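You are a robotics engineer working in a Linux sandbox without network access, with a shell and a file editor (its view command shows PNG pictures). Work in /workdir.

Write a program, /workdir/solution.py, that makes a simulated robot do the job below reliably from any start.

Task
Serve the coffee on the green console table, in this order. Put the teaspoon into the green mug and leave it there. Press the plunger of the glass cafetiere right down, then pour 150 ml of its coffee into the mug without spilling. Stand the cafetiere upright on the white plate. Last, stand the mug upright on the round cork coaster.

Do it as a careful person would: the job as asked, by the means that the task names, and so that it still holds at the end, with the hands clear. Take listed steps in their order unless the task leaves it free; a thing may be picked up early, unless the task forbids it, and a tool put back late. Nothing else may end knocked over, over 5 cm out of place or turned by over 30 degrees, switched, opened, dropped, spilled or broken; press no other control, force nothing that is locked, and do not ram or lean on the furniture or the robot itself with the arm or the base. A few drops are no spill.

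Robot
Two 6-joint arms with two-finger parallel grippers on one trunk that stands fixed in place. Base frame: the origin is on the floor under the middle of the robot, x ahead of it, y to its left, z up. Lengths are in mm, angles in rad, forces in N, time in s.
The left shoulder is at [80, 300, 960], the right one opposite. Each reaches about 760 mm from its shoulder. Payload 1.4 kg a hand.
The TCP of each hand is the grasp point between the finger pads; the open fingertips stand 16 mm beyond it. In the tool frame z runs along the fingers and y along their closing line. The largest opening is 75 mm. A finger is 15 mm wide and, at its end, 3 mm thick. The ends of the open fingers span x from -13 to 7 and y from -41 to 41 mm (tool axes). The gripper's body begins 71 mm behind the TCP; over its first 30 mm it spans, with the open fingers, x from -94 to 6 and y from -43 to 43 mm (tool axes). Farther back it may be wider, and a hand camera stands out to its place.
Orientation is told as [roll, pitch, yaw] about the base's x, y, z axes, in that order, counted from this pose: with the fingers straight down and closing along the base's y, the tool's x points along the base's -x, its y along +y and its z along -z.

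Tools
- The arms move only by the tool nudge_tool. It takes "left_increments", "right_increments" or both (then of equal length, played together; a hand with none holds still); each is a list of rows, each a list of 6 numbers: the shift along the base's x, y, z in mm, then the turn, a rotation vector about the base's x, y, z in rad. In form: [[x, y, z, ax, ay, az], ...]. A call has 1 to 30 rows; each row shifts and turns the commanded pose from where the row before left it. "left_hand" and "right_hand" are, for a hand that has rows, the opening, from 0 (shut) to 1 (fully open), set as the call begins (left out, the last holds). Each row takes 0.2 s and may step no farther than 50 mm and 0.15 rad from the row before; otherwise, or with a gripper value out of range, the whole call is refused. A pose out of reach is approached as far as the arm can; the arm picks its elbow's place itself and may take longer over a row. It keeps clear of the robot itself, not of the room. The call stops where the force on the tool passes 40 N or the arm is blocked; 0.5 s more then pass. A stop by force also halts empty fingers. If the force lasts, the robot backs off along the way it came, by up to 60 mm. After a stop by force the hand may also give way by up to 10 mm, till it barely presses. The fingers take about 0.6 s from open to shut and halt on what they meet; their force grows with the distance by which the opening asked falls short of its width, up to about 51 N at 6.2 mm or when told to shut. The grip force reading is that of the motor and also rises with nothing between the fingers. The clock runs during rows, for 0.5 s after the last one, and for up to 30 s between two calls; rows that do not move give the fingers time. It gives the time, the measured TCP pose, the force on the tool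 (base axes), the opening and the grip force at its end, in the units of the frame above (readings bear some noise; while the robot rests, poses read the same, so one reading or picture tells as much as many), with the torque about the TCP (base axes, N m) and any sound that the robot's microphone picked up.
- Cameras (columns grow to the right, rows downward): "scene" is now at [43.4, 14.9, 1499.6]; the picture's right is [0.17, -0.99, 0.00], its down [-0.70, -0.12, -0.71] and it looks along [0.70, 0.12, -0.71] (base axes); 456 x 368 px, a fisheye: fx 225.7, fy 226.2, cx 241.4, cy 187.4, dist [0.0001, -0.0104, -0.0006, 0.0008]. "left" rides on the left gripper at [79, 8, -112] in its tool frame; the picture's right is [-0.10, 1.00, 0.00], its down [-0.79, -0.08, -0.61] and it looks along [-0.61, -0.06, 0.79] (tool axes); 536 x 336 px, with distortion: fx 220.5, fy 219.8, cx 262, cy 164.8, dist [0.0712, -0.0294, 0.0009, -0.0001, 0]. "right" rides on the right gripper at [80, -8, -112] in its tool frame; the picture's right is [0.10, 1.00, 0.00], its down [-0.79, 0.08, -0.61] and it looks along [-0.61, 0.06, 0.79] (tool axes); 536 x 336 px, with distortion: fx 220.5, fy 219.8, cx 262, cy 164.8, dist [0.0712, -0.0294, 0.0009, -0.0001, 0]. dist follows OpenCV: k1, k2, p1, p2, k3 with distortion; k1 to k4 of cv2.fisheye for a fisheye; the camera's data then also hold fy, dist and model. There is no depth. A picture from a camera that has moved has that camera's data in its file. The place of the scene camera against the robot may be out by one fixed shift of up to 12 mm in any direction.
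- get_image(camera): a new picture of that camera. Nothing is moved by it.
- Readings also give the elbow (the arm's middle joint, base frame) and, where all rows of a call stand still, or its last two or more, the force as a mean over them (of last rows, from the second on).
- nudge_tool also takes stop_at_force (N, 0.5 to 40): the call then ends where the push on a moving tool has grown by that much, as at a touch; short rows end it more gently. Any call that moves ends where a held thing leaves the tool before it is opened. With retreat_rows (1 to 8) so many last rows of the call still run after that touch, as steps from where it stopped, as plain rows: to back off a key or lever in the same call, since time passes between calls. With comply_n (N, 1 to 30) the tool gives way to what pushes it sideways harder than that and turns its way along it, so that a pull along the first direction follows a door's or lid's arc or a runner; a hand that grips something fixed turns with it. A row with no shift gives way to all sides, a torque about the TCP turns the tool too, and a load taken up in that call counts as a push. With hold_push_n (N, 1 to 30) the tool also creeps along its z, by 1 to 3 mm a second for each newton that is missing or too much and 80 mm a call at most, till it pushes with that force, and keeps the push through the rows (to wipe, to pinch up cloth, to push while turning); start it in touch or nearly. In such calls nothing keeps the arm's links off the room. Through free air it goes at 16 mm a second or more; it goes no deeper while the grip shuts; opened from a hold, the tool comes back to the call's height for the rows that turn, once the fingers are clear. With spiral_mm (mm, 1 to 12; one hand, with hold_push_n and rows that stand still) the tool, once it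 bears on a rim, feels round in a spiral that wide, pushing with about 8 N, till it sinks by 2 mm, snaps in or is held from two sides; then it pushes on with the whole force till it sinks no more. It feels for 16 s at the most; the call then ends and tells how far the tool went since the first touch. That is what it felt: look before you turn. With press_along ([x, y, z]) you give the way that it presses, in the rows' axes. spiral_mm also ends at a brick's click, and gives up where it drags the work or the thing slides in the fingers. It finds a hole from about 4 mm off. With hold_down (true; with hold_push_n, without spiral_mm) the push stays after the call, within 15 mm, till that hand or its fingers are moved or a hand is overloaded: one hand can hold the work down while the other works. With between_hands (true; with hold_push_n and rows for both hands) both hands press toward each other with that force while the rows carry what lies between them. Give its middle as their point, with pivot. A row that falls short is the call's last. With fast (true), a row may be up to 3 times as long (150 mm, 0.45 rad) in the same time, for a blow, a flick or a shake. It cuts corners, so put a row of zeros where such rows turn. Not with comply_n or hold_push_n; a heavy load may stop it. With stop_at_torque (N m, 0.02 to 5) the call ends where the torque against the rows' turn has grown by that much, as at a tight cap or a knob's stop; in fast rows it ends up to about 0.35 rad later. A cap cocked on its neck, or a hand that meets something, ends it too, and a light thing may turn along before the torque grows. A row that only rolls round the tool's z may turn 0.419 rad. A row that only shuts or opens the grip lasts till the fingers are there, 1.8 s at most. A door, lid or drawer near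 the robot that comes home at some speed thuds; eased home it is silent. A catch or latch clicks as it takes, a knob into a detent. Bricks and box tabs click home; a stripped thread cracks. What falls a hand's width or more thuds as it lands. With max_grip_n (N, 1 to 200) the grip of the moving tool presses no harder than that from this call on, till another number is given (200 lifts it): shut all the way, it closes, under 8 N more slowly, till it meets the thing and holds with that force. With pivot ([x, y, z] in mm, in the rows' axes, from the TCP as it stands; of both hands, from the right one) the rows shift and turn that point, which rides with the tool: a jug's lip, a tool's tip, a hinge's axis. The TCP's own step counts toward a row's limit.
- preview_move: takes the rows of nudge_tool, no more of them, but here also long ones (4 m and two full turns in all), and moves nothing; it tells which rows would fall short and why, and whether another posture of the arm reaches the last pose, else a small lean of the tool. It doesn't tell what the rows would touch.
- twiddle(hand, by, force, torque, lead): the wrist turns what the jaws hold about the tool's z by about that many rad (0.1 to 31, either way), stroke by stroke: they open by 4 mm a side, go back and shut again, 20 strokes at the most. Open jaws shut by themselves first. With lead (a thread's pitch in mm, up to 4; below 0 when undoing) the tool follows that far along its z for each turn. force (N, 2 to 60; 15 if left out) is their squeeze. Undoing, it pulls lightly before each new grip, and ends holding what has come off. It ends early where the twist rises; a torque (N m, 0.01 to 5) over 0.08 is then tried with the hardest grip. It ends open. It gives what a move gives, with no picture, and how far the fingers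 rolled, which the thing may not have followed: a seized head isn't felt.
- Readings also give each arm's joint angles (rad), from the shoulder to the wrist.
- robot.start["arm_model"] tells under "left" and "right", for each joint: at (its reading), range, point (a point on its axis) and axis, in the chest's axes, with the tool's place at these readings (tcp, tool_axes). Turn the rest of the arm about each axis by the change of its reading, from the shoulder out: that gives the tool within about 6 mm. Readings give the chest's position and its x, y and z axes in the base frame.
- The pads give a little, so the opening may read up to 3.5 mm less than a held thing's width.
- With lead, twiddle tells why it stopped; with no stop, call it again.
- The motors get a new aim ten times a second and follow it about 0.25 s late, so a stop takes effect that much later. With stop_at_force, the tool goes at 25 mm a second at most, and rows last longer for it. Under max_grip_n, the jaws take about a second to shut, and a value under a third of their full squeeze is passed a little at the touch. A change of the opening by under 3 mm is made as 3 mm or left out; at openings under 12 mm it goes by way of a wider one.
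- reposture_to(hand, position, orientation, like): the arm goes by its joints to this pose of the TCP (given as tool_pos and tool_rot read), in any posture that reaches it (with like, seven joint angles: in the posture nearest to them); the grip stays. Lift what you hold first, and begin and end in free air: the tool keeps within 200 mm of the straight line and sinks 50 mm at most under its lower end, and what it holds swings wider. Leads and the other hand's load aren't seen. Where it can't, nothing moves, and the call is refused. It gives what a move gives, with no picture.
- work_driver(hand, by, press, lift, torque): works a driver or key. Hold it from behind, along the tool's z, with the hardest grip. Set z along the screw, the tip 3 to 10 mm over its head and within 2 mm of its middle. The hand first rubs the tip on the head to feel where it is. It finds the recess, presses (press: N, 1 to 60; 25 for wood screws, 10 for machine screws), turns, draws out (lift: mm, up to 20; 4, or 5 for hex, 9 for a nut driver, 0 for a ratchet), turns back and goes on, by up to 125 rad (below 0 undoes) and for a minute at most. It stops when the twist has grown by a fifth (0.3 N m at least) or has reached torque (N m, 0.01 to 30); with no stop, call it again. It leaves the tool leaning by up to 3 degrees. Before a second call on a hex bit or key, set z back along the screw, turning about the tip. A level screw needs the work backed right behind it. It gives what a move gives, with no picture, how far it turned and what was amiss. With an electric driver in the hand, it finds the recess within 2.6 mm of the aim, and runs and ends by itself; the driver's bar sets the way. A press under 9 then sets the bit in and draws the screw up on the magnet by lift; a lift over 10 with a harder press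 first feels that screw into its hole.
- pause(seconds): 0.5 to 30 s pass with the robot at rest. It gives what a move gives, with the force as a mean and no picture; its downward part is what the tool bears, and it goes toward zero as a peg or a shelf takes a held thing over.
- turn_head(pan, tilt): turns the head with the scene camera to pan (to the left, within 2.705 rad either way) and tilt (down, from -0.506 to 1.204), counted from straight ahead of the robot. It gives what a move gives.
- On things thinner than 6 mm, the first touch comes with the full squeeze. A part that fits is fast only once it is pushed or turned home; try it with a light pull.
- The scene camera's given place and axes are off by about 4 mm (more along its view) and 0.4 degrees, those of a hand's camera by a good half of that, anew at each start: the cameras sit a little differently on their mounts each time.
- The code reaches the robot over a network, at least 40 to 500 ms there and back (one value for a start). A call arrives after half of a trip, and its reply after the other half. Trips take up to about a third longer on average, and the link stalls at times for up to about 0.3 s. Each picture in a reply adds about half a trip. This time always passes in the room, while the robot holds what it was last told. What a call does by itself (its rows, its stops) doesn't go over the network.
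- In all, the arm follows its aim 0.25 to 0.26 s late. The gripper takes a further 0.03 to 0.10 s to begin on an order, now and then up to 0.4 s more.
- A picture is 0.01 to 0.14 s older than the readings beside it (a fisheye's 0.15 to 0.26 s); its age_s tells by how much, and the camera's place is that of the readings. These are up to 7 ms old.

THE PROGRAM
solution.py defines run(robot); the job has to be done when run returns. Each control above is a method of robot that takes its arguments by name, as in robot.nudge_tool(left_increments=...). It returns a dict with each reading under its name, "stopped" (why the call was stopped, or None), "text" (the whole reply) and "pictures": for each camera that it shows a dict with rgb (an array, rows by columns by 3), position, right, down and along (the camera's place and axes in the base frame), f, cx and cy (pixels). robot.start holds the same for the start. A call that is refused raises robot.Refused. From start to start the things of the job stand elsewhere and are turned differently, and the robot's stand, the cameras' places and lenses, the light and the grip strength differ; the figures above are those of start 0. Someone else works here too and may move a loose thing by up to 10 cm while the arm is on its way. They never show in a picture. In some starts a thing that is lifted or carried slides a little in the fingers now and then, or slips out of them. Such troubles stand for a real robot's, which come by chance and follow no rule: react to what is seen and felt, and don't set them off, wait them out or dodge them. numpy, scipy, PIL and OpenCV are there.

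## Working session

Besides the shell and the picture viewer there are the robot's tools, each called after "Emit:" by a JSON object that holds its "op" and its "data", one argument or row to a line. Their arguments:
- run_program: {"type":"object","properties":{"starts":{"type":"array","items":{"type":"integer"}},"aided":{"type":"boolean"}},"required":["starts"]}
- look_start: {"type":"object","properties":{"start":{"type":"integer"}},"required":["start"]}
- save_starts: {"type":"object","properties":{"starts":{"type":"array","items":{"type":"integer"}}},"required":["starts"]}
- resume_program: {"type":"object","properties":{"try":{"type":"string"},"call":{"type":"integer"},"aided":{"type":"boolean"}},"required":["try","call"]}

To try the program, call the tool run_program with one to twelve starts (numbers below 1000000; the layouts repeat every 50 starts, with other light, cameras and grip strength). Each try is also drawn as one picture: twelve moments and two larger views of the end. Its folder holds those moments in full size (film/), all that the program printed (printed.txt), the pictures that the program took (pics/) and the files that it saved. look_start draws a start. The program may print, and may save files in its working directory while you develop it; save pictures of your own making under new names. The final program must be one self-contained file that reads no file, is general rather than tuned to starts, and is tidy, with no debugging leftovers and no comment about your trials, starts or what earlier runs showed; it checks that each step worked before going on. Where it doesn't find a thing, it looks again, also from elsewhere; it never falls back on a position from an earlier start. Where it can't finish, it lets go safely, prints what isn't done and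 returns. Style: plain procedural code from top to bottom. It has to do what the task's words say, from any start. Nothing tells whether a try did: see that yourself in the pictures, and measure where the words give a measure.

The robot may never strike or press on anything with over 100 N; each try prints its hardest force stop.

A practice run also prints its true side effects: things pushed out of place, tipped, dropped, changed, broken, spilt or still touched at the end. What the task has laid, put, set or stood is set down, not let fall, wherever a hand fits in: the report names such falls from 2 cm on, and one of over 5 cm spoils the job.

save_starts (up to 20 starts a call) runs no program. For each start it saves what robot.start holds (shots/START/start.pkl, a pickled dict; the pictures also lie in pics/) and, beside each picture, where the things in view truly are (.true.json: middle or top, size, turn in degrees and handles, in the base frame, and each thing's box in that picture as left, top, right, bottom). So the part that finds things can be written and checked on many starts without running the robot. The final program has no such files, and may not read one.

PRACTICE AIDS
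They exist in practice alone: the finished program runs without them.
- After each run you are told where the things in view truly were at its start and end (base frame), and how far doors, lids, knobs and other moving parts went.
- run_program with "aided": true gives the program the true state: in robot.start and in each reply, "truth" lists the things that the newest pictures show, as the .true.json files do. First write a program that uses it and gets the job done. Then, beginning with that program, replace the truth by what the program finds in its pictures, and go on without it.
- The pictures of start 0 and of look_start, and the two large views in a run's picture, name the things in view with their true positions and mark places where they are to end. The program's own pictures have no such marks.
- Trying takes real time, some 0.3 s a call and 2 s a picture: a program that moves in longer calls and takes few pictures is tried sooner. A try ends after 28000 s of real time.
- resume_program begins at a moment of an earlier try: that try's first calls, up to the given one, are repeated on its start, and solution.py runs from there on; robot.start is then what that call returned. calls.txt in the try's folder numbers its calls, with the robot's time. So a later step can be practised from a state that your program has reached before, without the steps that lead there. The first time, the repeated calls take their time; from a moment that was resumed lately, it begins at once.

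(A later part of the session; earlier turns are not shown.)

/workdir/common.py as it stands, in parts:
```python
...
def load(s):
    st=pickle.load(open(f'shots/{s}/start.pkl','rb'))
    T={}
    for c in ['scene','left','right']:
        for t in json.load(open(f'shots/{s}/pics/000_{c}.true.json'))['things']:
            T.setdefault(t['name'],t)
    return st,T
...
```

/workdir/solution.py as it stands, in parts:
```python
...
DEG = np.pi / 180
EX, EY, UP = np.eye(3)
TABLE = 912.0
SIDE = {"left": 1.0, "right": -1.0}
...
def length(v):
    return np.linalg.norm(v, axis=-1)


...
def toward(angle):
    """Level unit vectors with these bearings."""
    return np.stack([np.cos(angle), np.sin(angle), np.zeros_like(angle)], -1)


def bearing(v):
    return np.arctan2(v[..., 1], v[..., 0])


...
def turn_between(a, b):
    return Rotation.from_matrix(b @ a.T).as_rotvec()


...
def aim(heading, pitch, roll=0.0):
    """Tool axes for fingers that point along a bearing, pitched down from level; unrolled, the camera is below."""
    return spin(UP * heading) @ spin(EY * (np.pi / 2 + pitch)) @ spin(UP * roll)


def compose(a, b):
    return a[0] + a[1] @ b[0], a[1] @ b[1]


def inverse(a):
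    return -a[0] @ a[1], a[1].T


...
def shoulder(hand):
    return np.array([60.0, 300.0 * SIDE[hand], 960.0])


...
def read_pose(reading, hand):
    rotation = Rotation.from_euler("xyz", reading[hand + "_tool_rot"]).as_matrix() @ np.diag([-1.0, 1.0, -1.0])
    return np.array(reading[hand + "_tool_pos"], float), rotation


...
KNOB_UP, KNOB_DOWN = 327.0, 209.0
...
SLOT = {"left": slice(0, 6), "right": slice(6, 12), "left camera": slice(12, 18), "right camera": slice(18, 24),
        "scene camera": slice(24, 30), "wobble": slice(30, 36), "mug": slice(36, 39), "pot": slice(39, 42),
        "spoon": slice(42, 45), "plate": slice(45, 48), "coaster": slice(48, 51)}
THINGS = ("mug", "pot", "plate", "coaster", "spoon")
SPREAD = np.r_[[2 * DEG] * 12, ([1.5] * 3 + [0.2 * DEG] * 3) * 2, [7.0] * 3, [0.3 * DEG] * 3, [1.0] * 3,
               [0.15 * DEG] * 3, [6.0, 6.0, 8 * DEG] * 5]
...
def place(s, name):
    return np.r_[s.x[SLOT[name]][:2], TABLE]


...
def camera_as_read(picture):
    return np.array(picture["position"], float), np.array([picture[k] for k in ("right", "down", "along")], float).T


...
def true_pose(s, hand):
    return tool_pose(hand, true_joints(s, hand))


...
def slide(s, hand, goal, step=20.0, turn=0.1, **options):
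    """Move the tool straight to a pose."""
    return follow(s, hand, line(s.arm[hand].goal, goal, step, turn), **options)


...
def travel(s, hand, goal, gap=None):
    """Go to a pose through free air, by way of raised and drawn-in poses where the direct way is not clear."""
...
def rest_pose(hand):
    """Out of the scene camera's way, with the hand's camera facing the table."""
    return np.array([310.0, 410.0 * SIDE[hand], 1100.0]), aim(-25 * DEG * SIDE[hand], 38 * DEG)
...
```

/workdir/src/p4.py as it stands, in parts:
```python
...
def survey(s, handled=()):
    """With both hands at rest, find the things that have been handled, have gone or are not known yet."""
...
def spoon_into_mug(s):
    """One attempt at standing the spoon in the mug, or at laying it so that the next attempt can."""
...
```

```bash
cd /workdir; cat > src/p9.py <<'EOF'


# ---------------------------------------------------------------- the job

def begin(robot):
    """The program's state, with both hands raised from the table."""
    start = robot.start
    s = SimpleNamespace(robot=robot, reading=start, x=np.zeros(len(SPREAD)), cov=np.diag(SPREAD ** 2), known=set(),
                        seen={}, base=dict.fromkeys(THINGS, TABLE), knob=KNOB_UP, spoon_in_mug=False, lean=0.0,
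                        pan=None, scene=None, mount={}, arm={})
    for hand in SIDE:
        pose = read_pose(start, hand)
        s.mount[hand] = compose(inverse(pose), camera_as_read(start["pictures"][hand]))
        s.arm[hand] = SimpleNamespace(command=pose, goal=pose, trim=np.zeros(6), way=np.zeros(6), weight=0.0,
                                      centre=np.zeros(3), balls=np.zeros((0, 4)))
    for hand in SIDE:
        x, y, z = s.arm[hand].goal[0]
        slide(s, hand, (np.array([x - 15, y, max(z, TABLE + 108)]), aim(0, 72 * DEG)), 30)
    return s
EOF
cat > src/dev.py <<'EOF'


# ================================================================ DEV ONLY
import pickle, time, traceback
np.set_printoptions(precision=1, suppress=True, linewidth=200)
_LOG = open('log.txt', 'w')
_S = [None]
_N = [0]
def log(*a):
    s = _S[0]
    print('%6.1f' % (s.reading['time'] if s else 0), *a, file=_LOG, flush=True)
def _fmt(v):
    if isinstance(v, (bool, np.bool_, str, type(None))): return str(v)
    if isinstance(v, (float, np.floating)): return '%.2f' % v
    if isinstance(v, np.ndarray) and v.size <= 6: return str(v.round(2))
    if isinstance(v, tuple) and len(v) == 2 and isinstance(v[1], np.ndarray) and v[1].shape == (3, 3):
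        z, x = v[1][:, 2], v[1][:, 0]
        h, p = np.arctan2(z[1], z[0]), -np.arcsin(z[2]); m = aim(h, p).T @ v[1]
        return '<%s h%.0f p%.0f r%.0f>' % (v[0].round(0), h / DEG, p / DEG, np.arctan2(m[1, 0], m[0, 0]) / DEG)
    if isinstance(v, (tuple, list)) and len(v) <= 4: return '(' + ','.join(_fmt(k) for k in v) + ')'
    if isinstance(v, int): return str(v)
    return type(v).__name__
_depth = [0]
def _trace(name):
    if name not in globals(): return
    f = globals()[name]
    def g(s, *a, **k):
        _S[0] = s
        log('  ' * _depth[0] + name, *map(_fmt, a), *('%s=%s' % (i, _fmt(j)) for i, j in k.items()))
        _depth[0] += 1
        try: r = f(s, *a, **k)
        finally: _depth[0] -= 1
        if r is not None: log('  ' * _depth[0] + '->', name, _fmt(r))
        return r
    globals()[name] = g
_follow, _refine, _take, _support = follow, refine, take, support
def follow(s, hand, poses, weights=None, **o):
    _S[0] = s
    r = _follow(s, hand, poses, weights, **o)
    t = true_pose(s, hand); R = s.reading
    log('  ' * _depth[0] + '.', hand[0], len(poses), _fmt(poses[-1]), 'err', t[0] - poses[-1][0], turn_between(poses[-1][1], t[1]) / DEG,
        'lag %.0f' % length(read_pose(R, hand)[0] - s.arm[hand].command[0]), 'F', R[hand + '_force'], 'gap', R[hand + '_finger_gap'], R[hand + '_gripper_force'],
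        'w%.1f' % s.arm[hand].weight, r or '', R.get('sound') or '')
    return r
_views = []
def take(s, camera):
    v = _take(s, camera); _N[0] += 1; v.n = _N[0]
    _views.append((camera, v.picture, {k: u for k, u in s.reading.items() if k != 'pictures'}, s.x.copy(), s.cov.copy(), set(s.known), s.knob, dict(s.base)))
    log('  ' * _depth[0] + 'pic', len(_views) - 1, camera)
    return v
def refine(s, view, names):
    x0 = s.x.copy(); _refine(s, view, names); d = s.x - x0
    log('  ' * _depth[0] + 'refine', view.name, ' '.join('%s %s/%.2f' % (n[:3], (d[SLOT[n]] / [1, 1, DEG]), _support(s, [view], n, s.x[SLOT[n]])) for n in names),
        s.x[SLOT[view.name]] / DEG if view.name != 'scene' else '')
def where(s):
    log('AT', ' '.join('%s %s' % (n, s.x[SLOT[n]] / [1, 1, DEG]) for n in sorted(s.known)), 'knob', s.knob, 'lean %.0f' % (s.lean / DEG))
def snap(s, tag):
    where(s)
    d = {k: v for k, v in vars(s).items() if k != 'robot'}
    pickle.dump(d, open('snap_%s.pkl' % tag, 'wb')); log('SNAP', tag, 'calls', s.robot.n)
class _Count:
    def __init__(self, r): self.r, self.n, self.start, self.Refused = r, 0, r.start, r.Refused
    def __getattr__(self, k):
        def f(**a):
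            self.n += 1; return getattr(self.r, k)(**a)
        return f
def restore(robot, path):
    s = SimpleNamespace(robot=robot, **pickle.load(open('/workdir/runs/' + path, 'rb'))); _S[0] = s; return s
for _n in '''survey confirm close_in travel settle set_fingers pick_spoon relay_spoon spoon_into_mug locate'''.split() + TRACE.split(): _trace(_n)
def run(robot):
    robot = _Count(robot)
    try: dev_run(robot)
    except Exception:
        log(traceback.format_exc()); print(traceback.format_exc()[-400:])
    finally:
        if _S[0]: where(_S[0]); pickle.dump((_views, _S[0].mount), open('views.pkl', 'wb'))
EOF
cat > build.sh <<'EOF'
#!/bin/bash
# build.sh            -> final ; build.sh exp.py -> dev build with exp.py (defines TRACE, dev_run)
cd /workdir
if [ -z "$1" ]; then cat src/p[1-9].py > solution.py; else cat src/p[1-9].py "$1" src/dev.py > solution.py; fi
python -m py_compile solution.py && wc -l solution.py
EOF
chmod +x build.sh
cat > src/x1.py <<'EOF'

TRACE = ''
def dev_run(robot):
    s = begin(robot)
    survey(s); snap(s, 'survey')
    for i in range(3):
        spoon_into_mug(s)
        if s.spoon_in_mug: break
        survey(s, ['spoon'])
    for h in SIDE:
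        if length(true_pose(s, h)[0] - rest_pose(h)[0]) > 40:
            take(s, h)
            m = place(s, 'mug'); b = bearing(m - shoulder(h))
            travel(s, h, (m + 215 * UP - 10 * toward(b), aim(b, 30 * DEG)), 0); take(s, h)
    survey(s); snap(s, 'spoon')
EOF
./build.sh src/x1.py
```

```text
980 solution.py
```

Emit:
{"op": "run_program", "data": {
  "starts": [1,4,10]
}}

```text
start 1: the program ran to its end; ended at 67 s after 37 calls; force stops 0; side effects: none; picture: runs/021_start1/film.png
truly, at the start (base frame, mm): teaspoon middle [443.0, 44.0, 919.0], turned -87.0 degrees; green mug middle [586.0, 8.0, 962.0], turned -5.0 degrees; cafetiere plunger middle [526.0, -127.0, 1115.0], slid to 0.2 (shut 0.0, open 118.0); cafetiere middle [552.0, -136.0, 996.0], turned -19.0 degrees; side plate middle [488.0, -342.0, 922.0], turned -163.0 degrees; coaster middle [537.0, 172.0, 915.0], turned 107.0 degrees; middle console drawer middle [547.0, -190.0, 808.0], slid to 0.0 (shut 0.0, open 270.0); left console drawer middle [547.0, 126.0, 808.0], slid to 0.0 (shut 0.0, open 270.0); tongs middle [592.0, -145.0, 802.0], turned -180.0 degrees; cafetiere lid middle [526.0, -127.0, 1094.0], turned -19.0 degrees; right console drawer middle [547.0, -507.0, 808.0], slid to 0.0 (shut 0.0, open 270.0); colander middle [590.0, 145.0, 604.0], turned -145.0 degrees; mixing bowl middle [590.0, 145.0, 578.0], turned -180.0 degrees
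truly, at the end (base frame, mm): teaspoon middle [583.0, 28.0, 984.0], turned -106.0 degrees; green mug middle [586.0, 8.0, 962.0], turned -5.0 degrees; cafetiere plunger middle [526.0, -127.0, 1115.0], slid to 0.2 (shut 0.0, open 118.0); cafetiere middle [552.0, -136.0, 996.0], turned -19.0 degrees; side plate middle [488.0, -342.0, 922.0], turned -163.0 degrees; coaster middle [537.0, 172.0, 915.0], turned 107.0 degrees; cafetiere lid middle [526.0, -127.0, 1094.0], turned -19.0 degrees; right console drawer middle [547.0, -507.0, 808.0], slid to 0.0 (shut 0.0, open 270.0); blender dial middle [641.0, -618.0, 986.0], turned to 0.0 degrees (shut 0.0, open 90.0); black cookbook middle [732.0, -450.0, 1058.0], turned -180.0 degrees; red cookbook middle [734.0, -410.0, 1051.0], turned -180.0 degrees; grey cookbook middle [730.0, -490.0, 1054.0], turned -180.0 degrees; white cookbook middle [737.0, -376.0, 1041.0], turned -180.0 degrees; middle console drawer middle [547.0, -190.0, 808.0], slid to 0.0 (shut 0.0, open 270.0); cream cookbook middle [738.0, -349.0, 1039.0], turned -180.0 degrees
truly, parts that move: cafetiere plunger slides from 0 (shut) to 118 (open) mm: 0.2 at the start, 0.2 to 0.2 on the way, 0.2 at the end; middle console drawer slides from 0 (shut) to 270 (open) mm: 0 at the start, 0 to 0 on the way, 0 at the end; left console drawer slides from 0 (shut) to 270 (open) mm: 0 at the start, 0 to 0 on the way, 0 at the end; right console drawer slides from 0 (shut) to 270 (open) mm: 0 at the start, 0 to 0 on the way, 0 at the end; blender dial turns from 0 (shut) to 90 (open) degrees: 0 at the start, 0 to 0 on the way, 0 at the end

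start 4: the program ran to its end; ended at 71 s after 34 calls; force stops 0; side effects: none; picture: runs/021_start4/film.png
truly, at the start (base frame, mm): teaspoon middle [462.0, 20.0, 919.0], turned -97.0 degrees; green mug middle [573.0, 134.0, 962.0], turned -97.0 degrees; cafetiere plunger middle [550.0, -14.0, 1115.0], slid to 0.2 (shut 0.0, open 118.0); cafetiere middle [578.0, -17.0, 996.0], turned -5.0 degrees; side plate middle [560.0, -200.0, 922.0], turned -180.0 degrees; coaster middle [592.0, 299.0, 915.0], turned -95.0 degrees; left console drawer middle [597.0, 226.0, 808.0], slid to 0.0 (shut 0.0, open 270.0); right console drawer middle [597.0, -407.0, 808.0], slid to 0.0 (shut 0.0, open 270.0); fork middle [648.0, 227.0, 798.0], turned -180.0 degrees; middle console drawer middle [597.0, -90.0, 808.0], slid to 0.0 (shut 0.0, open 270.0); cafetiere lid middle [550.0, -14.0, 1094.0], turned -5.0 degrees; colander middle [640.0, 245.0, 604.0], turned -145.0 degrees
truly, at the end (base frame, mm): teaspoon middle [592.0, 158.0, 981.0], turned -179.0 degrees; green mug middle [573.0, 134.0, 962.0], turned -97.0 degrees; cafetiere plunger middle [550.0, -14.0, 1115.0], slid to 0.2 (shut 0.0, open 118.0); cafetiere middle [578.0, -17.0, 996.0], turned -5.0 degrees; side plate middle [560.0, -200.0, 922.0], turned -180.0 degrees; coaster middle [592.0, 299.0, 915.0], turned -95.0 degrees; right console drawer middle [597.0, -407.0, 808.0], slid to 0.0 (shut 0.0, open 270.0); blender dial middle [691.0, -518.0, 986.0], turned to 0.0 degrees (shut 0.0, open 90.0); left console drawer middle [597.0, 226.0, 808.0], slid to 0.0 (shut 0.0, open 270.0)
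truly, parts that move: cafetiere plunger slides from 0 (shut) to 118 (open) mm: 0.2 at the start, 0.2 to 0.2 on the way, 0.2 at the end; left console drawer slides from 0 (shut) to 270 (open) mm: 0 at the start, 0 to 0 on the way, 0 at the end; right console drawer slides from 0 (shut) to 270 (open) mm: 0 at the start, 0 to 0 on the way, 0 at the end; middle console drawer slides from 0 (shut) to 270 (open) mm: 0 at the start, 0 to 0 on the way, 0 at the end; blender dial turns from 0 (shut) to 90 (open) degrees: 0 at the start, 0 to 0 on the way, 0 at the end

start 10: the program ran to its end; ended at 71 s after 35 calls; force stops 0; side effects: none; picture: runs/021_start10/film.png
truly, at the start (base frame, mm): teaspoon middle [395.0, 107.0, 919.0], turned -180.0 degrees; green mug middle [545.0, 106.0, 962.0], turned 63.0 degrees; cafetiere plunger middle [434.0, -54.0, 1115.0], slid to 0.2 (shut 0.0, open 118.0); cafetiere middle [406.0, -57.0, 996.0], turned -173.0 degrees; side plate middle [415.0, -339.0, 922.0], turned -90.0 degrees; coaster middle [426.0, 343.0, 915.0], turned -6.0 degrees; left console drawer middle [497.0, 176.0, 808.0], slid to 0.0 (shut 0.0, open 270.0); right console drawer middle [497.0, -457.0, 808.0], slid to 0.0 (shut 0.0, open 270.0); blender dial middle [591.0, -568.0, 986.0], turned to 0.0 degrees (shut 0.0, open 90.0); cafetiere lid middle [434.0, -54.0, 1094.0], turned -173.0 degrees; grey cookbook middle [680.0, -440.0, 1054.0], turned -180.0 degrees; black cookbook middle [682.0, -400.0, 1058.0], turned -180.0 degrees
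truly, at the end (base frame, mm): teaspoon middle [557.0, 85.0, 982.0], turned 167.0 degrees; green mug middle [545.0, 106.0, 962.0], turned 63.0 degrees; cafetiere plunger middle [434.0, -54.0, 1115.0], slid to 0.2 (shut 0.0, open 118.0); cafetiere middle [406.0, -57.0, 996.0], turned -173.0 degrees; side plate middle [415.0, -339.0, 922.0], turned -90.0 degrees; coaster middle [426.0, 343.0, 915.0], turned -6.0 degrees; blender dial middle [591.0, -568.0, 986.0], turned to 0.0 degrees (shut 0.0, open 90.0); right console drawer middle [497.0, -457.0, 808.0], slid to 0.0 (shut 0.0, open 270.0); black cookbook middle [682.0, -400.0, 1058.0], turned -180.0 degrees; cafetiere lid middle [434.0, -54.0, 1094.0], turned -173.0 degrees; grey cookbook middle [680.0, -440.0, 1054.0], turned -180.0 degrees; red cookbook middle [684.0, -360.0, 1051.0], turned -180.0 degrees; white cookbook middle [687.0, -326.0, 1041.0], turned -180.0 degrees; cream cookbook middle [688.0, -299.0, 1039.0], turned -180.0 degrees; left console drawer middle [497.0, 176.0, 808.0], slid to 0.0 (shut 0.0, open 270.0); blender jug middle [660.0, -574.0, 1195.0], turned -168.0 degrees
truly, parts that move: cafetiere plunger slides from 0 (shut) to 118 (open) mm: 0.2 at the start, 0.2 to 0.2 on the way, 0.2 at the end; left console drawer slides from 0 (shut) to 270 (open) mm: 0 at the start, 0 to 0 on the way, 0 at the end; right console drawer slides from 0 (shut) to 270 (open) mm: 0 at the start, 0 to 0 on the way, 0 at the end; blender dial turns from 0 (shut) to 90 (open) degrees: 0 at the start, 0 to 0 on the way, 0 at the end; middle console drawer slides from 0 (shut) to 270 (open) mm: 0 at the start, 0 to 0 on the way, 0 at the end
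```

```bash
cd /workdir; cut -c1-220 runs/021_start1/log.txt; ls runs/021_start1/pics; cat mont.py
```

```text
   1.6 . l 5 <[ 292.  300. 1020.] h-0 p72 r-0> err [-0.4  0.4  1.1] [-0.3  0.3  0.1] lag 3 F [-0.5, -1.0, -4.8] gap 75.1 0.2 w0.0  
   3.4 . r 5 <[ 286. -246. 1020.] h-0 p72 r-0> err [-2.9  0.7  0.2] [ 0.1 -0.2  0.1] lag 5 F [-2.2, -1.9, -4.2] gap 75.1 0.1 w0.0  
   3.4 survey
   3.4   travel left <[ 310.  410. 1100.] h-25 p38 r0> gap=0
   6.8     . l 14 <[ 310.  410. 1100.] h-25 p38 r-0> err [-2.  -0.7  1. ] [ 0.3 -0.  -0. ] lag 4 F [2.7, 0.4, -0.1] gap 0.0 37.1 w0.0  
   6.8   travel right <[ 310. -410. 1100.] h25 p38 r-0> gap=0
  10.7     . r 16 <[ 310. -410. 1100.] h25 p38 r0> err [-1.6 -1.  -1. ] [ 0.   0.4 -0.2] lag 3 F [0.3, 4.8, -4.2] gap 0.0 35.4 w0.0  
  12.1   pic 0 scene
  12.1   pic 1 left
  12.1   pic 2 right
  12.1   locate (SimpleNamespace) mug
  12.1   locate (SimpleNamespace) plate
  12.1   locate (SimpleNamespace) coaster
  12.1   refine scene coa [-1.4 -0.5  0. ]/0.92 mug [-1.  -0.9  0. ]/0.63 pla [ 0.9  2.5 -0.1]/0.69 
  12.1   refine left coa [-1.  -1.4 -0. ]/0.93 mug [-0.1  0.4 -8.1]/0.45 pla [-0.1  0.3 -0. ]/0.63 [-0.2 -0.1 -0.7 -0.2  0.   0.2]
  12.1   refine right coa [-2.4 -0.9  0. ]/0.51 mug [-2.6 -1.  -0.5]/0.35 pla [-5.   0.6 -0.1]/0.92 [ 0.6  3.6 -0.8 -1.9 -2.   2.5]
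  12.1   locate (SimpleNamespace,SimpleNamespace,SimpleNamespace) mug
  12.1   locate (SimpleNamespace,SimpleNamespace,SimpleNamespace) pot
  12.1   locate (SimpleNamespace,SimpleNamespace,SimpleNamespace) spoon
  12.1   refine scene coa [0.2 0.3 0. ]/0.91 mug [-1.5  0.6  0. ]/0.60 pla [-0.1  1.  -0.1]/0.79 pot [-0.9 -3.5 -2.3]/0.40 spo [ 0.2 -0.5 -1. ]/0.66 
  12.1   refine left coa [-0.6 -0.6 -0. ]/0.96 mug [ 0.2  0.8 -2.4]/0.49 pla [-0.6 -0.1 -0. ]/0.68 pot [1.8 0.5 3.1]/0.53 spo [-0.5 -0.4  1. ]/0.80 [-0.4  0.2 -0.6 -0.3  0.2  0.6]
  12.1   refine right coa [-0.2 -0.2 -0. ]/0.53 mug [ 0.4 -0.4 -0. ]/0.76 pla [ 0.2 -0.4 -0.1]/0.92 pot [-1.2  1.4  0.4]/0.32 spo [ 0.1 -0.   0. ]/0.46 [ 0.8  3.6 -0.9 -1.9 -1.8  2.7]
  12.1 -> survey True
  12.1 AT coaster [547.5 171.8  -4. ] mug [576.1   9.   -2.5] plate [ 500.3 -343.1   -0.4] pot [ 537.8 -128.6  -18.8] spoon [456.8  -4.  -85. ] knob 327.0 lean 0
  12.1 SNAP survey calls 8
  12.1 spoon_into_mug
  12.1   pick_spoon left <[-95.   0.  16.] h-0 p60 r180>
  12.1     close_in left spoon <[-95.   0.  16.] h-0 p60 r180> ([ 8.5  0.  60.3]) 26.00
  12.1       travel left <[449.  82. 988.] h-85 p60 r180> 26.00
  29.1         . l 26 <[449.  82. 988.] h-85 p60 r180> err [ 0.5 -1.5  2.3] [ 0.1 -0.6 -0.2] lag 4 F [-5.7, 0.5, -1.7] gap 25.9 0.1 w0.0  
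  29.1       confirm left spoon
  29.1         pic 3 scene
  29.1         pic 4 left
  29.1         refine left coa [-1.2  1.   0. ]/0.78 mug [-0.3  1.7 -0.7]/0.59 pla [-0.9  0.4 -0. ]/0.00 pot [-0.7  0.6 -0.1]/0.00 spo [-1.  -1.7 -0.5]/0.84 [ 0.1  0.9 -1.4  0.4  0.   1.4]
  29.1       -> confirm True
  29.1     -> close_in True
  31.1     . l 3 <[448.  89. 944.] h-86 p60 r180> err [-0.6  1.3  2. ] [-0.1 -0.4  0.1] lag 7 F [-3.8, -0.2, 1.1] gap 25.9 0.1 w0.0  
  31.1     settle left 1.50
  31.9       . l 1 <[448.  89. 944.] h-86 p60 r180> err [-2.6 -1.5  0.9] [-0.1  0.4 -0.3] lag 4 F [-6.2, 1.7, -2.0] gap 25.9 0.1 w0.0  
  32.7       . l 1 <[448.  89. 944.] h-86 p60 r180> err [ 3.3  0.9 -0.9] [ 0.2 -0.3  0.1] lag 5 F [-6.0, 0.9, -1.1] gap 25.9 0.1 w0.0  
  33.6       . l 1 <[448.  89. 944.] h-86 p60 r180> err [-2.1 -1.2 -2.6] [-0.   0.7 -0.3] lag 4 F [3.4, -0.2, 0.5] gap 25.9 0.2 w0.0  
  35.4     . l 6 <[448.  89. 918.] h-86 p60 r180> err [ 0.  -0.  11.6] [-1.4 -0.1  0.3] lag 19 F [-0.2, 1.8, 6.7] gap 25.7 0.1 w0.0  
  35.4     set_fingers left 0
  36.9     -> set_fingers 7.40
  38.3     . l 4 <[448.  89. 958.] h-86 p60 r180> err [-2.1 -1.4 -4.2] [ 0.2  1.  -0.1] lag 8 F [0.1, -0.4, -3.6] gap 7.4 53.1 w0.0  
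  38.3   -> pick_spoon True
  38.3   travel left <[ 583.   50. 1145.] h-59 p16 r-20>
  44.0     . l 25 <[ 583.   50. 1145.] h-59 p16 r-20> err [-1.2 -1.5 -1.9] [0.2 0.2 0. ] lag 4 F [-11.9, 3.2, -7.8] gap 7.7 54.0 w0.0  
  44.0   settle left
  44.8     . l 1 <[ 583.   50. 1145.] h-59 p16 r-20> err [0.8 0.7 1.3] [-0.1 -0.2  0.1] lag 3 F [-14.0, 2.3, -7.4] gap 7.7 54.8 w0.0  
  44.8   pic 5 scene
  44.8   pic 6 left
  47.9   . l 10 <[ 583.   50. 1030.] h-59 p16 r-20> err [0.9 2.  0.3] [-0.3  0.2 -0.2] lag 7 F [0.2, 0.5, 2.3] gap 7.7 53.5 w0.0  
  47.9   settle left
  48.7     . l 1 <[ 583.   50. 1030.] h-59 p16 r-20> err [ 1.1 -1.6  1.4] [-0.3 -0.8 -0. ] lag 2 F [6.3, -0.4, 1.2] gap 7.6 53.0 w0.0  
  49.6     . l 1 <[ 583.   50. 1030.] h-59 p16 r-20> err [1.2 0.6 1.2] [-0.1 -0.3  0. ] lag 4 F [2.1, -0.9, -1.1] gap 7.6 53.0 w0.0  
  49.6   pic 7 scene
  49.6   pic 8 left
  49.6   set_fingers left 26.00
  51.5   -> set_fingers 25.60
  53.5   . l 7 <[ 548.  108. 1074.] h-59 p16 r-20> err [-1.4 -1.4 -5.3] [ 0.2  0.8 -0.1] lag 5 F [5.7, -0.7, 2.0] gap 25.6 0.0 w0.0  
  53.5 pic 9 left
  53.5 travel left <[ 567.   16. 1127.] h-29 p30 r-0> 0
  57.7   . l 16 <[ 567.   16. 1127.] h-29 p30 r-0> err [-3.2  0.8  0.4] [ 0.6  0.2 -0. ] lag 5 F [-8.6, 6.0, -6.8] gap 0.0 40.6 w0.0  
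  57.7 pic 10 left
  57.7 survey
  57.7   travel left <[ 310.  410. 1100.] h-25 p38 r0> gap=0
  66.0     . l 34 <[ 310.  410. 1100.] h-25 p38 r-0> err [-2.9 -2.5 -1.8] [-0.4  0.8  0.3] lag 2 F [1.9, 2.4, 2.4] gap 0.0 41.9 w0.0  
  66.0   pic 11 scene
  66.0   pic 12 left
  66.0   pic 13 right
  66.0   refine scene coa [ 0.1 -0.2  0. ]/0.89 mug [-0.4 -0.5  0.1]/0.59 pla [-0.3  0.5 -0.1]/0.81 pot [-0.5 -0.2 -0.1]/0.39 
  66.0   refine left coa [-0.3 -0.  -0. ]/0.92 mug [-0.   0.4 -0.6]/0.47 pla [-0.3  0.1 -0. ]/0.66 pot [ 0.1  0.2 -0.2]/0.55 [ 0.   0.9 -1.4  0.5  0.1  1.3]
  66.0   refine right coa [-0. -0. -0.]/0.63 mug [ 0.  -0.1  0. ]/0.78 pla [ 0.  -0.1 -0.1]/0.94 pot [-0.2  0.2  0.1]/0.32 [ 0.7  3.2 -0.7 -1.8 -1.8  2.8]
  66.0   refine scene coa [ 0.1 -0.1  0. ]/0.89 mug [-0.3 -0.3  0.1]/0.59 pla [-0.2  0.4 -0.1]/0.83 pot [-0.4 -0.1 -0.1]/0.39 
  66.0   refine left coa [-0.1 -0.1 -0. ]/0.92 mug [ 0.   0.3 -0.4]/0.47 pla [-0.2  0.1 -0. ]/0.66 pot [ 0.1  0.2 -0.1]/0.54 [-0.   0.9 -1.3  0.5  0.1  1.3]
  66.0   refine right coa [-0. -0.  0.]/0.62 mug [ 0.1 -0.1  0. ]/0.77 pla [ 0.  -0.1 -0.1]/0.94 pot [-0.1  0.2  0.1]/0.32 [ 0.8  3.1 -0.6 -1.8 -1.7  3. ]
  66.0 -> survey True
  66.0 AT coaster [546.  172.2  -4. ] mug [575.2  10.3  -4. ] plate [ 498.5 -341.8   -0.8] pot [ 536.1 -127.5  -19.2] knob 327.0 lean 72
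  66.0 SNAP spoon calls 37
  66.0 AT coaster [546.  172.2  -4. ] mug [575.2  10.3  -4. ] plate [ 498.5 -341.8   -0.8] pot [ 536.1 -127.5  -19.2] knob 327.0 lean 72
000_left.json
000_left.png
000_right.json
000_right.png
000_scene.json
000_scene.png
008_scene.json
008_scene.png
009_left.json
009_left.png
010_right.json
010_right.png
013_scene.json
013_scene.png
014_left.json
014_left.png
026_scene.json
026_scene.png
027_left.json
027_left.png
031_scene.json
031_scene.png
032_left.json
032_left.png
035_left.json
035_left.png
038_left.json
038_left.png
042_scene.json
042_scene.png
043_left.json
043_left.png
044_right.json
044_right.png
import sys,cv2,numpy as np,glob
# mont.py out scale cols files...
out,sc,cols=sys.argv[1],float(sys.argv[2]),int(sys.argv[3])
ims=[]
for f in sys.argv[4:]:
    im=cv2.imread(f); im=cv2.resize(im,None,fx=sc,fy=sc,interpolation=cv2.INTER_CUBIC if sc>1 else cv2.INTER_AREA)
    cv2.putText(im,f.split('/')[-1][:-4],(4,16),0,0.5,(0,255,255),1); ims.append(im)
H=max(i.shape[0] for i in ims);W=max(i.shape[1] for i in ims)
ims=[np.pad(i,((0,H-i.shape[0]),(0,W-i.shape[1]),(0,0))) for i in ims]
while len(ims)%cols: ims.append(ims[0]*0)
cv2.imwrite(out,np.vstack([np.hstack(ims[i:i+cols]) for i in range(0,len(ims),cols)]))
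```

```bash
cd /workdir; p=runs/021_start1/pics; q=runs/021_start4/pics; r=runs/021_start10/pics; python mont.py v/a.png 1 3 $p/014_left.png $p/027_left.png $p/032_left.png $p/035_left.png $p/038_left.png $p/042_scene.png $(ls $q/*_left.png | tail -3|head -2) $(ls $r/*_left.png | tail -2|head -1)
```

```text
(no output)
```

View /workdir/v/a.png

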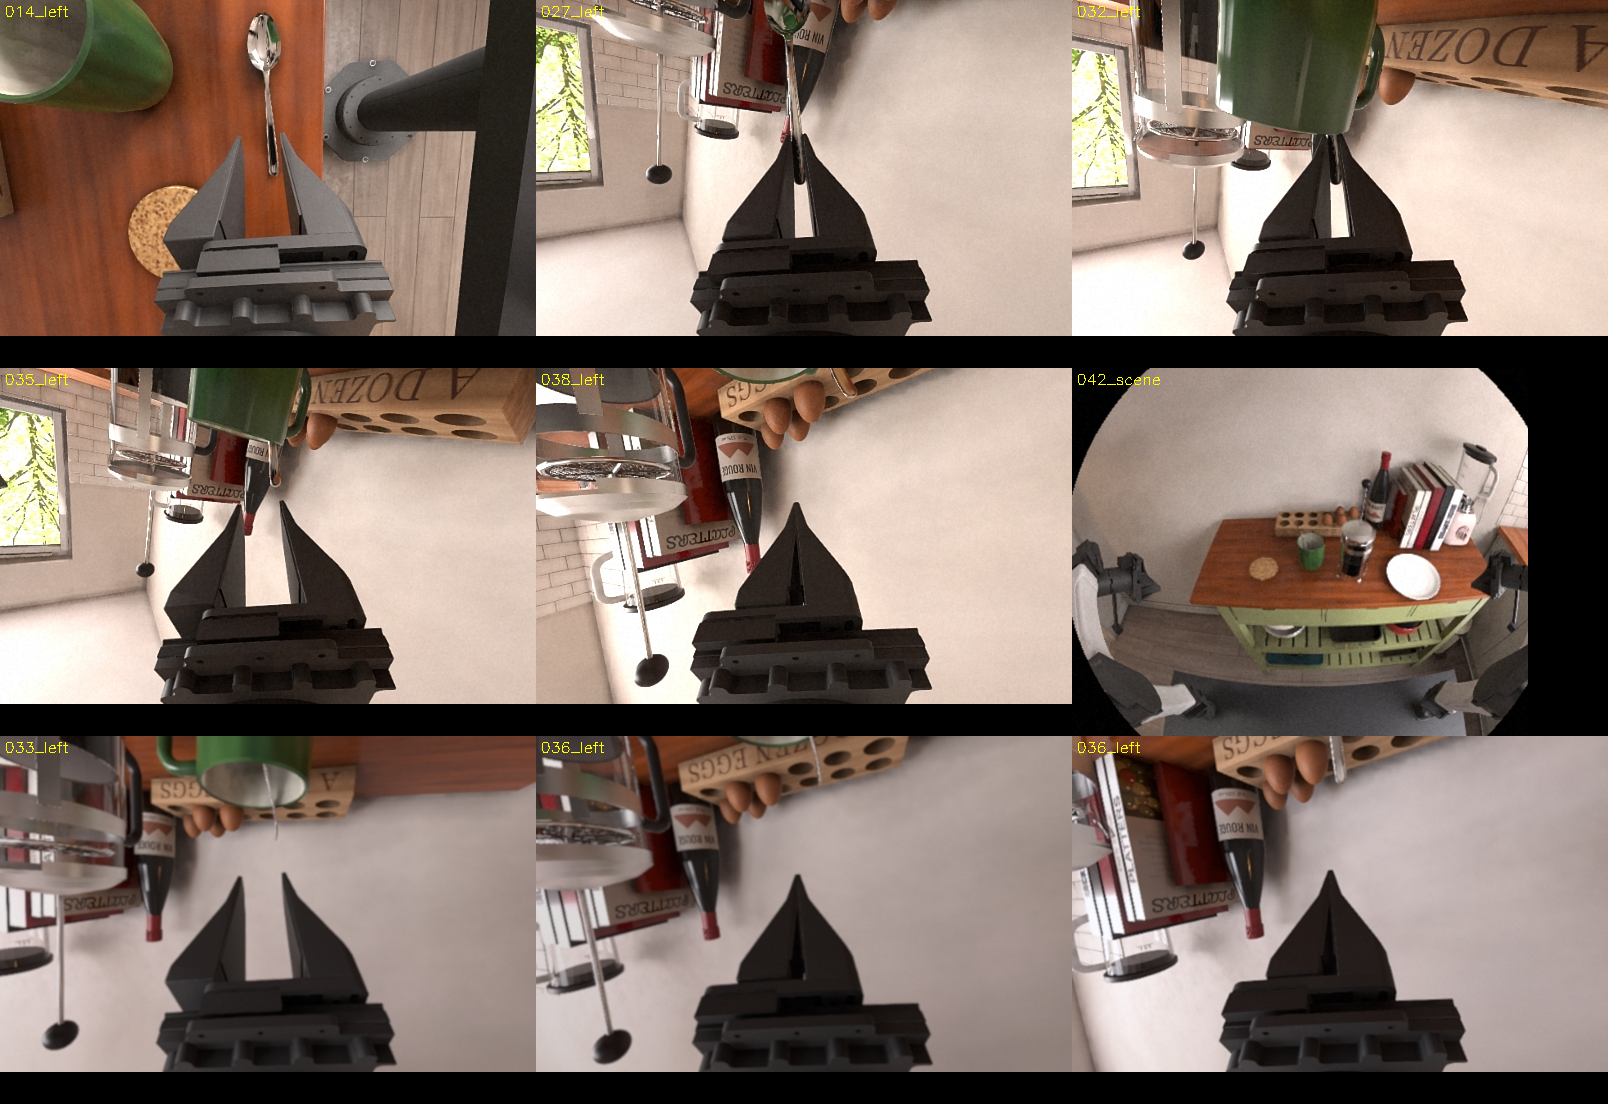

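```bash
cd /workdir; cat e1.py; cat common.py; cat runs/019_start0/log.txt 2>/dev/null | cut -c1-170 | tail -70; python - <<'EOF'
from dv import *
import json,glob
for i in (0,40):
    st,T=load(i)
    for k,t in T.items():
        if t['centre'][2]>900: print(i,k,t['centre'],t.get('size'),t.get('yaw'))
EOF
```

```text
def run(robot):
    x=X(robot,0);go=x.go;h='left';O0=np.zeros(3)
    go(h,x.des[h][0]+[-10,0,110],aim(0,75))
    R=aim(-13,45);M=np.array([600,178,912.]);G=M+41*hv(77)+92*Z
    go(h,G-60*R[:,2]+20*Z,R,right_hand=None) if 0 else go(h,G-60*R[:,2]+20*Z,R,left_hand=.5,fix=1);x.look(h)
    go(h,G,R,10,fix=1);go(h,G,R,left_hand=0);go(h,G,R);x.look(h)
    com=R.T@(M+45*Z-G);go(h,G+25*Z,R,load=(3.3,com));x.p(x.T['green mug']);D=np.array([-70,-75,0])
    go(h,G+25*Z+D,R,12);x.p(x.T['green mug']);go(h,G+D,R,load=(0,com));go(h,G+D,R,left_hand=.5);go(h,G+D-70*R[:,2]+20*Z,R,15);x.p(x.T['green mug'])
    m=x.T['green mug'];M=np.array(m['centre'])-20.5*hv(m['yaw'])-50*Z
    go(h,[350,250,1150],aim(-20,35))
    h='right';go(h,x.des[h][0]+[-10,0,110],aim(0,75))
    K=np.array(x.T['cafetiere plunger']['handles'][0]);R=aim(28,8)
    go(h,[350,-200,1230],aim(28,20),right_hand=.7)
    go(h,K-60*R[:,2],R,fix=1);go(h,K,R,fix=1)
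    go(h,K,R,right_hand=0);go(h,K,R)
    K=K-118*Z
    go(h,K,R,step=6,load=(-4,O0));x.report(h);x.r=robot.pause(seconds=2);x.upd(x.r);x.report(h);go(h,K,R,load=(0,O0));x.report(h)
    go(h,K,aim(14,8),turn=.05);go(h,K,aim(14,8),right_hand=.6);go(h,K-[120,30,-20],aim(0,8))
    O,Rc,_,_=x.caf(h);hd=x.T['cafetiere']['yaw'];yaw=hd+90
    R=aim(yaw,18);G=O+95*hv(hd)+11*hv(yaw)+72*Z
    go(h,G-90*hv(yaw)+20*Z,R,right_hand=.55,fix=1);x.look(h)
    go(h,G-35*hv(yaw),R,15,fix=1);go(h,G,R,8,fix=1);x.report(h);x.look(h)
    go(h,G,R,right_hand=0);go(h,G,R);ref=x.report(h);x.look(h)
    O,Rc,g,Gc=x.caf(h);com=Gc.T@(np.array([3,0,75])-g)
    def at(t,O=None,lift=0):
        Rc=rot('z',np.radians(-97))@rot('y',-np.radians(t))
        if O is None: O=M+22*hv(-97)+(127+max(0,60-t)*1.1)*Z-Rc@[-46,0,167]
        return O+Rc@g,Rc@Gc
    go(h,G+20*Z,R,load=(8.7,com));x.report(h,ref)
    go(h,*at(0,M+165*hv(-97)+20*Z),10);x.report(h,ref)
    for t in(20,40,55): go(h,*at(t),10,.05);x.report(h,ref)
    go(h,*at(55),fix=1);x.report(h,ref)
    RL=aim(-20,22,-90);C=M+[-120,10,100+165];go('left',C-RL@[79,8,-112],RL,left_hand=0,fix=1);x.look('left');x.look('scene');x.look(h)
    for t in np.arange(58,76,1.5):
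        go(h,*at(t),10,.05);x.r=robot.pause(seconds=2);x.upd(x.r);x.report(h,ref);x.look('left');x.p([(k,v) for n in('green mug','cafetiere') for k,v in x.T[n].items() if k not in('name','centre','size','yaw','box','handles','foot_top_z')])
    x.look('scene');x.look(h)
    go(h,*at(50),10,.05);x.look('left')
    x.save()
import json,pickle,numpy as np,cv2
def load(s):
    st=pickle.load(open(f'shots/{s}/start.pkl','rb'))
    T={}
    for c in ['scene','left','right']:
        for t in json.load(open(f'shots/{s}/pics/000_{c}.true.json'))['things']:
            T.setdefault(t['name'],t)
    return st,T
def project(cam,P):
    P=np.atleast_2d(np.asarray(P,float))-np.asarray(cam['position'])
    x=P@np.asarray(cam['right']);y=P@np.asarray(cam['down']);z=P@np.asarray(cam['along'])
    k=cam['dist']
    if cam['model']=='fisheye':
        r=np.hypot(x,y)+1e-9;th=np.arctan2(r,z);t2=th*th
        s=th*(1+t2*(k[0]+t2*(k[1]+t2*(k[2]+t2*k[3]))))/r
        u,v=x*s,y*s
    else:
        z=np.maximum(z,1e-3);x=x/z;y=y/z;r2=x*x+y*y
        s=1+r2*(k[0]+r2*(k[1]+r2*k[4]))
        u=x*s+2*k[2]*x*y+k[3]*(r2+2*x*x);v=y*s+k[2]*(r2+2*y*y)+2*k[3]*x*y
    return np.stack([cam['cx']+cam['f']*u,cam['cy']+cam['fy']*v],-1)
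def topview(cam,z=912,x=(300,850),y=(-700,550),res=2):
    X,Y=np.meshgrid(np.arange(x[1],x[0],-res),np.arange(y[1],y[0],-res),indexing='ij')
    uv=project(cam,np.stack([X.ravel(),Y.ravel(),X.ravel()*0+z],1)).astype('f4')
    return cv2.remap(cam['rgb'],uv[:,0].reshape(X.shape),uv[:,1].reshape(X.shape),cv2.INTER_CUBIC)
def pic(path):
    c=json.load(open(path[:-4]+'.json'));c={k:(np.array(v) if isinstance(v,list) else v) for k,v in c.items()}
    c['rgb']=cv2.imread(path)[:,:,::-1].copy();return c
def planeview(cam,O,U,V,ur,vr,res=0.5,grid=20,gain=1):
    a,b=np.meshgrid(np.arange(ur[0],ur[1],res),np.arange(vr[1],vr[0],-res))
    uv=project(cam,np.array(O)+a.reshape(-1,1)*U+b.reshape(-1,1)*V).astype('f4')
    im=cv2.remap(cam['rgb'],uv[:,0].reshape(a.shape),uv[:,1].reshape(a.shape),cv2.INTER_CUBIC)[:,:,::-1]
    im=(255*(im/255.)**(1/gain)).astype('u1').copy()
    if grid:
      for u in range(int(np.ceil(ur[0]/grid))*grid,ur[1],grid):
        x=int((u-ur[0])/res);cv2.putText(im,str(u),(x-10,12),0,0.35,(0,255,255),1)
        for v in range(int(np.ceil(vr[0]/grid))*grid,vr[1],grid):
            y=int((vr[1]-v)/res);cv2.circle(im,(x,y),1,(0,255,0),-1);cv2.putText(im,str(v),(0,y+4),0,0.35,(0,255,255),1)
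    return im
r 35.1 [ 587.  -27. 1120.] err [ 3.1  1.1 -0.7] [ 0.1  0.6 -0.5]  lag 51.0 Fz 2.5 gap 24.0 50.5 
     caf [582. -28. 912.] yaw -86.0 pl 118.0 tilt 0 tcp in caf [ -1.   3. 208.] 
     caf [582. -28. 912.] yaw -86.0 pl 118.0 tilt 0 tcp in caf [ -1.   3. 208.] 
r 39.9 [ 587.  -27. 1123.] err [3.4 0.9 1.6] [ 0.3  0.2 -0.7]  lag 4.0 Fz 0.4 gap 24.0 51.0 
     caf [582. -28. 912.] yaw -86.0 pl 118.0 tilt 0 tcp in caf [ -1.   3. 211.] 
r 41.5 [ 583.  -26. 1122.] err [-1.   2.4  0.7] [0.3 0.5 0.7]  lag 4.0 Fz 1.7 gap 24.1 51.3 
r 42.5 [ 584.  -27. 1122.] err [-0.4  1.3  0.7] [0.3 0.5 0.6]  lag 4.0 Fz -0.3 gap 45.1 0.1 
r 43.9 [ 469.  -53. 1140.] err [ 5.   5.  -0.7] [-0.4  0.3  0.1]  lag 5.0 Fz 2.3 gap 45.1 0.1 
r 45.4 [ 489. -107. 1007.] err [1.9 2.4 3.3] [-0.6  0.2  0.1]  lag 4.0 Fz 3.6 gap 41.1 0.1 
r 46.2 [ 487. -110. 1000.] err [ 0.5 -0.3 -3.9] [-0.1  0.4 -0.1]  lag 1.0 Fz 2.4 gap 41.1 0.1 
r 47.7 [ 538. -118.  979.] err [-3.6 -0.9 -4.7] [ 0.5  0.5 -0.3]  lag 3.0 Fz 0.6 gap 41.1 0.0 
r 48.5 [ 543. -118.  986.] err [ 1.5 -0.8  2.3] [ 0.2 -0.3 -0.1]  lag 2.0 Fz -0.2 gap 41.1 0.1 
r 50.1 [ 577. -121.  988.] err [1.6 0.6 3.8] [ 0.6 -0.9 -0.2]  lag 3.0 Fz -0.8 gap 41.1 0.1 
r 51.1 [ 576. -121.  986.] err [0.7 0.6 1.9] [ 0.  -0.3  0.2]  lag 5.0 Fz -0.8 gap 41.1 0.1 
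     caf [578. -26. 912.] yaw -98.0 pl 117.9 tilt 0 tcp in caf [95. 11. 74.] 
r 52.3 [ 576. -120.  985.] err [0.4 2.2 1.2] [ 0.8 -0.2  0.3]  lag 5.0 Fz 0.3 gap 11.8 50.7 
r 53.1 [ 576. -120.  985.] err [0.4 2.2 1.2] [ 0.8 -0.2  0.3]  lag 5.0 Fz -0.2 gap 11.8 51.0 
     caf [579. -26. 912.] yaw -99.0 pl 117.9 tilt 0 tcp in caf [93. 11. 73.] 
r 55.4 [ 578. -120.  995.] err [ 2.5  2.2 -8.8] [0.7 0.4 0.2]  lag 103.0 Fz -13.6 gap 11.8 50.7 
     caf [580. -28. 914.] yaw -98.0 pl 117.9 tilt 2 tcp in caf [94. 11. 78.] [ 0.5 -2.1  0.1]
r 57.6 [ 507. -150.  996.] err [ 2.8  0.3 -9.8] [-0.5  1.8 -0.1]  lag 97.0 Fz -9.1 gap 11.8 51.2 
     caf [507. -64. 914.] yaw -97.0 pl 117.9 tilt 3 tcp in caf [89. 11. 76.] [ 1.2 -2.7 -0.9]
r 60.0 [ 513.  -78. 1036.] err [-0.4 -1.3 -6.3] [-0.1  1.1  0.7]  lag 78.0 Fz -11.9 gap 11.8 51.5 
     caf [510. -21. 930.] yaw -96.0 pl 117.9 tilt 23 tcp in caf [93. 10. 77.] [ 1.6 -2.3 -0.8]
r 62.0 [ 513.  -83. 1073.] err [ 0.7 -1.7 -5.9] [-0.6  1.4  0.5]  lag 64.0 Fz -12.0 gap 11.8 50.8 
     caf [507. -64. 952.] yaw -96.0 pl 117.9 tilt 43 tcp in caf [95.  9. 75.] [ 1.8 -2.3 -0.7]
r 63.8 [ 515.  -72. 1098.] err [ 1.  -1.2 -6.5] [-1.1  1.8  0.7]  lag 57.0 Fz -9.9 gap 11.8 50.5 
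     caf [505. -85. 977.] yaw -96.0 pl 117.9 tilt 59 tcp in caf [96.  9. 75.] [ 1.9 -2.3 -1. ]
r 64.6 [ 515.  -72. 1098.] err [ 1.  -1.2 -6.5] [-1.1  1.8  0.7]  lag 57.0 Fz -11.1 gap 11.8 50.9 
r 65.4 [ 515.  -71. 1104.] err [ 1.1  0.1 -0.4] [-0.2  0.   0.1]  lag 57.0 Fz -8.6 gap 11.8 51.3 
     caf [508. -81. 983.] yaw -98.0 pl 118.0 tilt 58 tcp in caf [97.  9. 74.] [ 1.8 -2.7 -0.9]
l 68.8 [ 531.  154. 1138.] err [-1.1 -1.5 -4.9] [ 0.3  0.4 -0.6]  lag 3.0 Fz 2.1 gap 0.0 39.6 
l 69.6 [ 534.  155. 1141.] err [ 1.6  0.2 -1.9] [-0.2 -0.1  0.4]  lag 2.0 Fz 0.5 gap 0.0 39.5 
r 71.0 [ 513.  -70. 1112.] err [-1.  -2.   2.2] [-0.2 -0.3 -0.2]  lag 53.0 Fz -14.3 gap 11.8 51.2 
     caf [507. -85. 990.] yaw -100.0 pl 118.0 tilt 61 tcp in caf [96.  9. 74.] [ 2.1 -1.8 -0.8]
[('tilt', 0), ('tilt', 61)]
r 74.5 [ 514.  -67. 1111.] err [-1.  -1.1 -0.6] [-0.  -0.1 -0.1]  lag 55.0 Fz -10.8 gap 11.8 51.2 
     caf [507. -85. 991.] yaw -100.0 pl 118.0 tilt 62 tcp in caf [96.  9. 74.] [ 1.8 -2.1 -1. ]
[('tilt', 0), ('tilt', 62)]
r 78.0 [ 515.  -65. 1117.] err [-0.  -0.9  1.7] [ 0.3 -0.3 -0.3]  lag 53.0 Fz -14.3 gap 11.8 50.9 
     caf [508. -86. 997.] yaw -100.0 pl 118.0 tilt 63 tcp in caf [97.  9. 75.] [ 1.9 -2.  -1.1]
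[('tilt', 0), ('tilt', 63)]
r 81.7 [ 513.  -64. 1122.] err [-1.7 -1.8  2.5] [-0.2 -0.2 -0.3]  lag 51.0 Fz -13.2 gap 11.8 50.9 
     caf [ 507.  -89. 1002.] yaw -100.0 pl 118.0 tilt 65 tcp in caf [96.  9. 74.] [ 2.1 -2.1 -1.4]
[('tilt', 0), ('tilt', 65)]
r 85.2 [ 514.  -62. 1126.] err [-0.9 -1.9  3.6] [-0.1 -0.3 -0.5]  lag 49.0 Fz -12.3 gap 11.8 50.7 
     caf [ 508.  -87. 1010.] yaw -102.0 pl 118.0 tilt 66 tcp in caf [97.  9. 74.] [ 1.9 -2.  -0.9]
[('tilt', 0), ('tilt', 66)]
r 88.7 [ 514.  -60. 1131.] err [-1.2 -2.3  4.4] [ 0.2 -0.7 -0.2]  lag 48.0 Fz -10.3 gap 11.8 51.0 
     caf [ 507.  -89. 1013.] yaw -102.0 pl 118.0 tilt 68 tcp in caf [97. 10. 74.] [ 1.9 -1.9 -1.2]
[('tilt', 0), ('tilt', 68)]
r 92.2 [ 514.  -58. 1138.] err [-1.9 -2.6  7.7] [ 0.5 -0.9 -0.5]  lag 44.0 Fz -11.0 gap 11.8 51.2 
     caf [ 508.  -90. 1021.] yaw -103.0 pl 118.0 tilt 69 tcp in caf [96. 10. 73.] [ 2. -2. -2.]
[('tilt', 0), ('tilt', 69)]
r 95.8 [ 515.  -56. 1142.] err [-1.5 -3.   7.8] [ 0.9 -1.  -0.8]  lag 44.0 Fz -11.7 gap 11.8 51.4 
     caf [ 507.  -90. 1025.] yaw -104.0 pl 118.0 tilt 70 tcp in caf [97. 10. 74.] [ 1.7 -2.  -1.1]
[('tilt', 0), ('tilt', 70)]
r 99.3 [ 514.  -54. 1146.] err [-2.7 -3.5  8.9] [ 0.6 -1.3 -1. ]  lag 42.0 Fz -10.7 gap 11.8 50.9 
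     caf [ 507.  -91. 1030.] yaw -106.0 pl 118.0 tilt 72 tcp in caf [97.  9. 73.] [ 2.1 -1.7 -1.8]
[('tilt', 0), ('tilt', 72)]
r 102.8 [ 515.  -51. 1151.] err [-2.1 -3.8 10.3] [ 0.5 -1.4 -1.2]  lag 40.0 Fz -6.5 gap 11.8 50.2 
     caf [ 506.  -92. 1039.] yaw -107.0 pl 118.0 tilt 73 tcp in caf [96. 10. 73.] [ 1.6 -2.3 -1. ]
[('tilt', 0), ('tilt', 73)]
r 106.4 [ 515.  -49. 1157.] err [-2.1 -4.7 12.5] [ 0.9 -1.7 -1.2]  lag 38.0 Fz -11.5 gap 11.8 51.5 
     caf [ 508.  -92. 1044.] yaw -109.0 pl 118.0 tilt 74 tcp in caf [97. 10. 73.] [ 1.9 -1.9 -1.8]
[('tilt', 0), ('tilt', 74)]
r 109.9 [ 514.  -47. 1162.] err [-3.2 -4.6 14.1] [ 0.8 -1.7 -0.9]  lag 36.0 Fz -5.1 gap 11.8 50.9 
     caf [ 506.  -92. 1050.] yaw -110.0 pl 118.0 tilt 76 tcp in caf [97.  9. 73.] [ 1.5 -2.2 -1.1]
[('tilt', 0), ('tilt', 76)]
r 115.3 [ 517.  -71. 1107.] err [ 3.4  4.8 10.4] [ 1.  -2.7 -1.4]  lag 49.0 Fz -5.5 gap 11.8 50.8 
0 teaspoon [416.0, 47.0, 919.0] [140.0, 29.0, 14.0] 84.0
0 green mug [620.0, 174.0, 962.0] [127.0, 86.0, 100.0] -12.0
0 cafetiere plunger [584.0, -28.0, 1115.0] None None
0 cafetiere [586.0, -56.0, 996.0] [149.0, 92.0, 167.0] -86.0
0 side plate [484.0, -310.0, 922.0] [200.0, 197.0, 20.0] -84.0
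0 coaster [450.0, 291.0, 915.0] [100.0, 100.0, 6.0] -129.0
0 blender dial [641.0, -568.0, 986.0] None None
40 teaspoon [456.0, 200.0, 919.0] [140.0, 29.0, 14.0] -96.0
40 green mug [570.0, 220.0, 962.0] [127.0, 86.0, 100.0] 0.0
40 cafetiere plunger [620.0, 98.0, 1115.0] None None
40 cafetiere [598.0, 81.0, 996.0] [149.0, 92.0, 167.0] -141.0
40 side plate [510.0, -150.0, 922.0] [200.0, 197.0, 20.0] -180.0
40 coaster [627.0, 350.0, 915.0] [100.0, 100.0, 6.0] -16.0
40 blender dial [641.0, -468.0, 986.0] None None
40 cafetiere lid [620.0, 98.0, 1094.0] [98.0, 98.0, 27.0] -141.0
```

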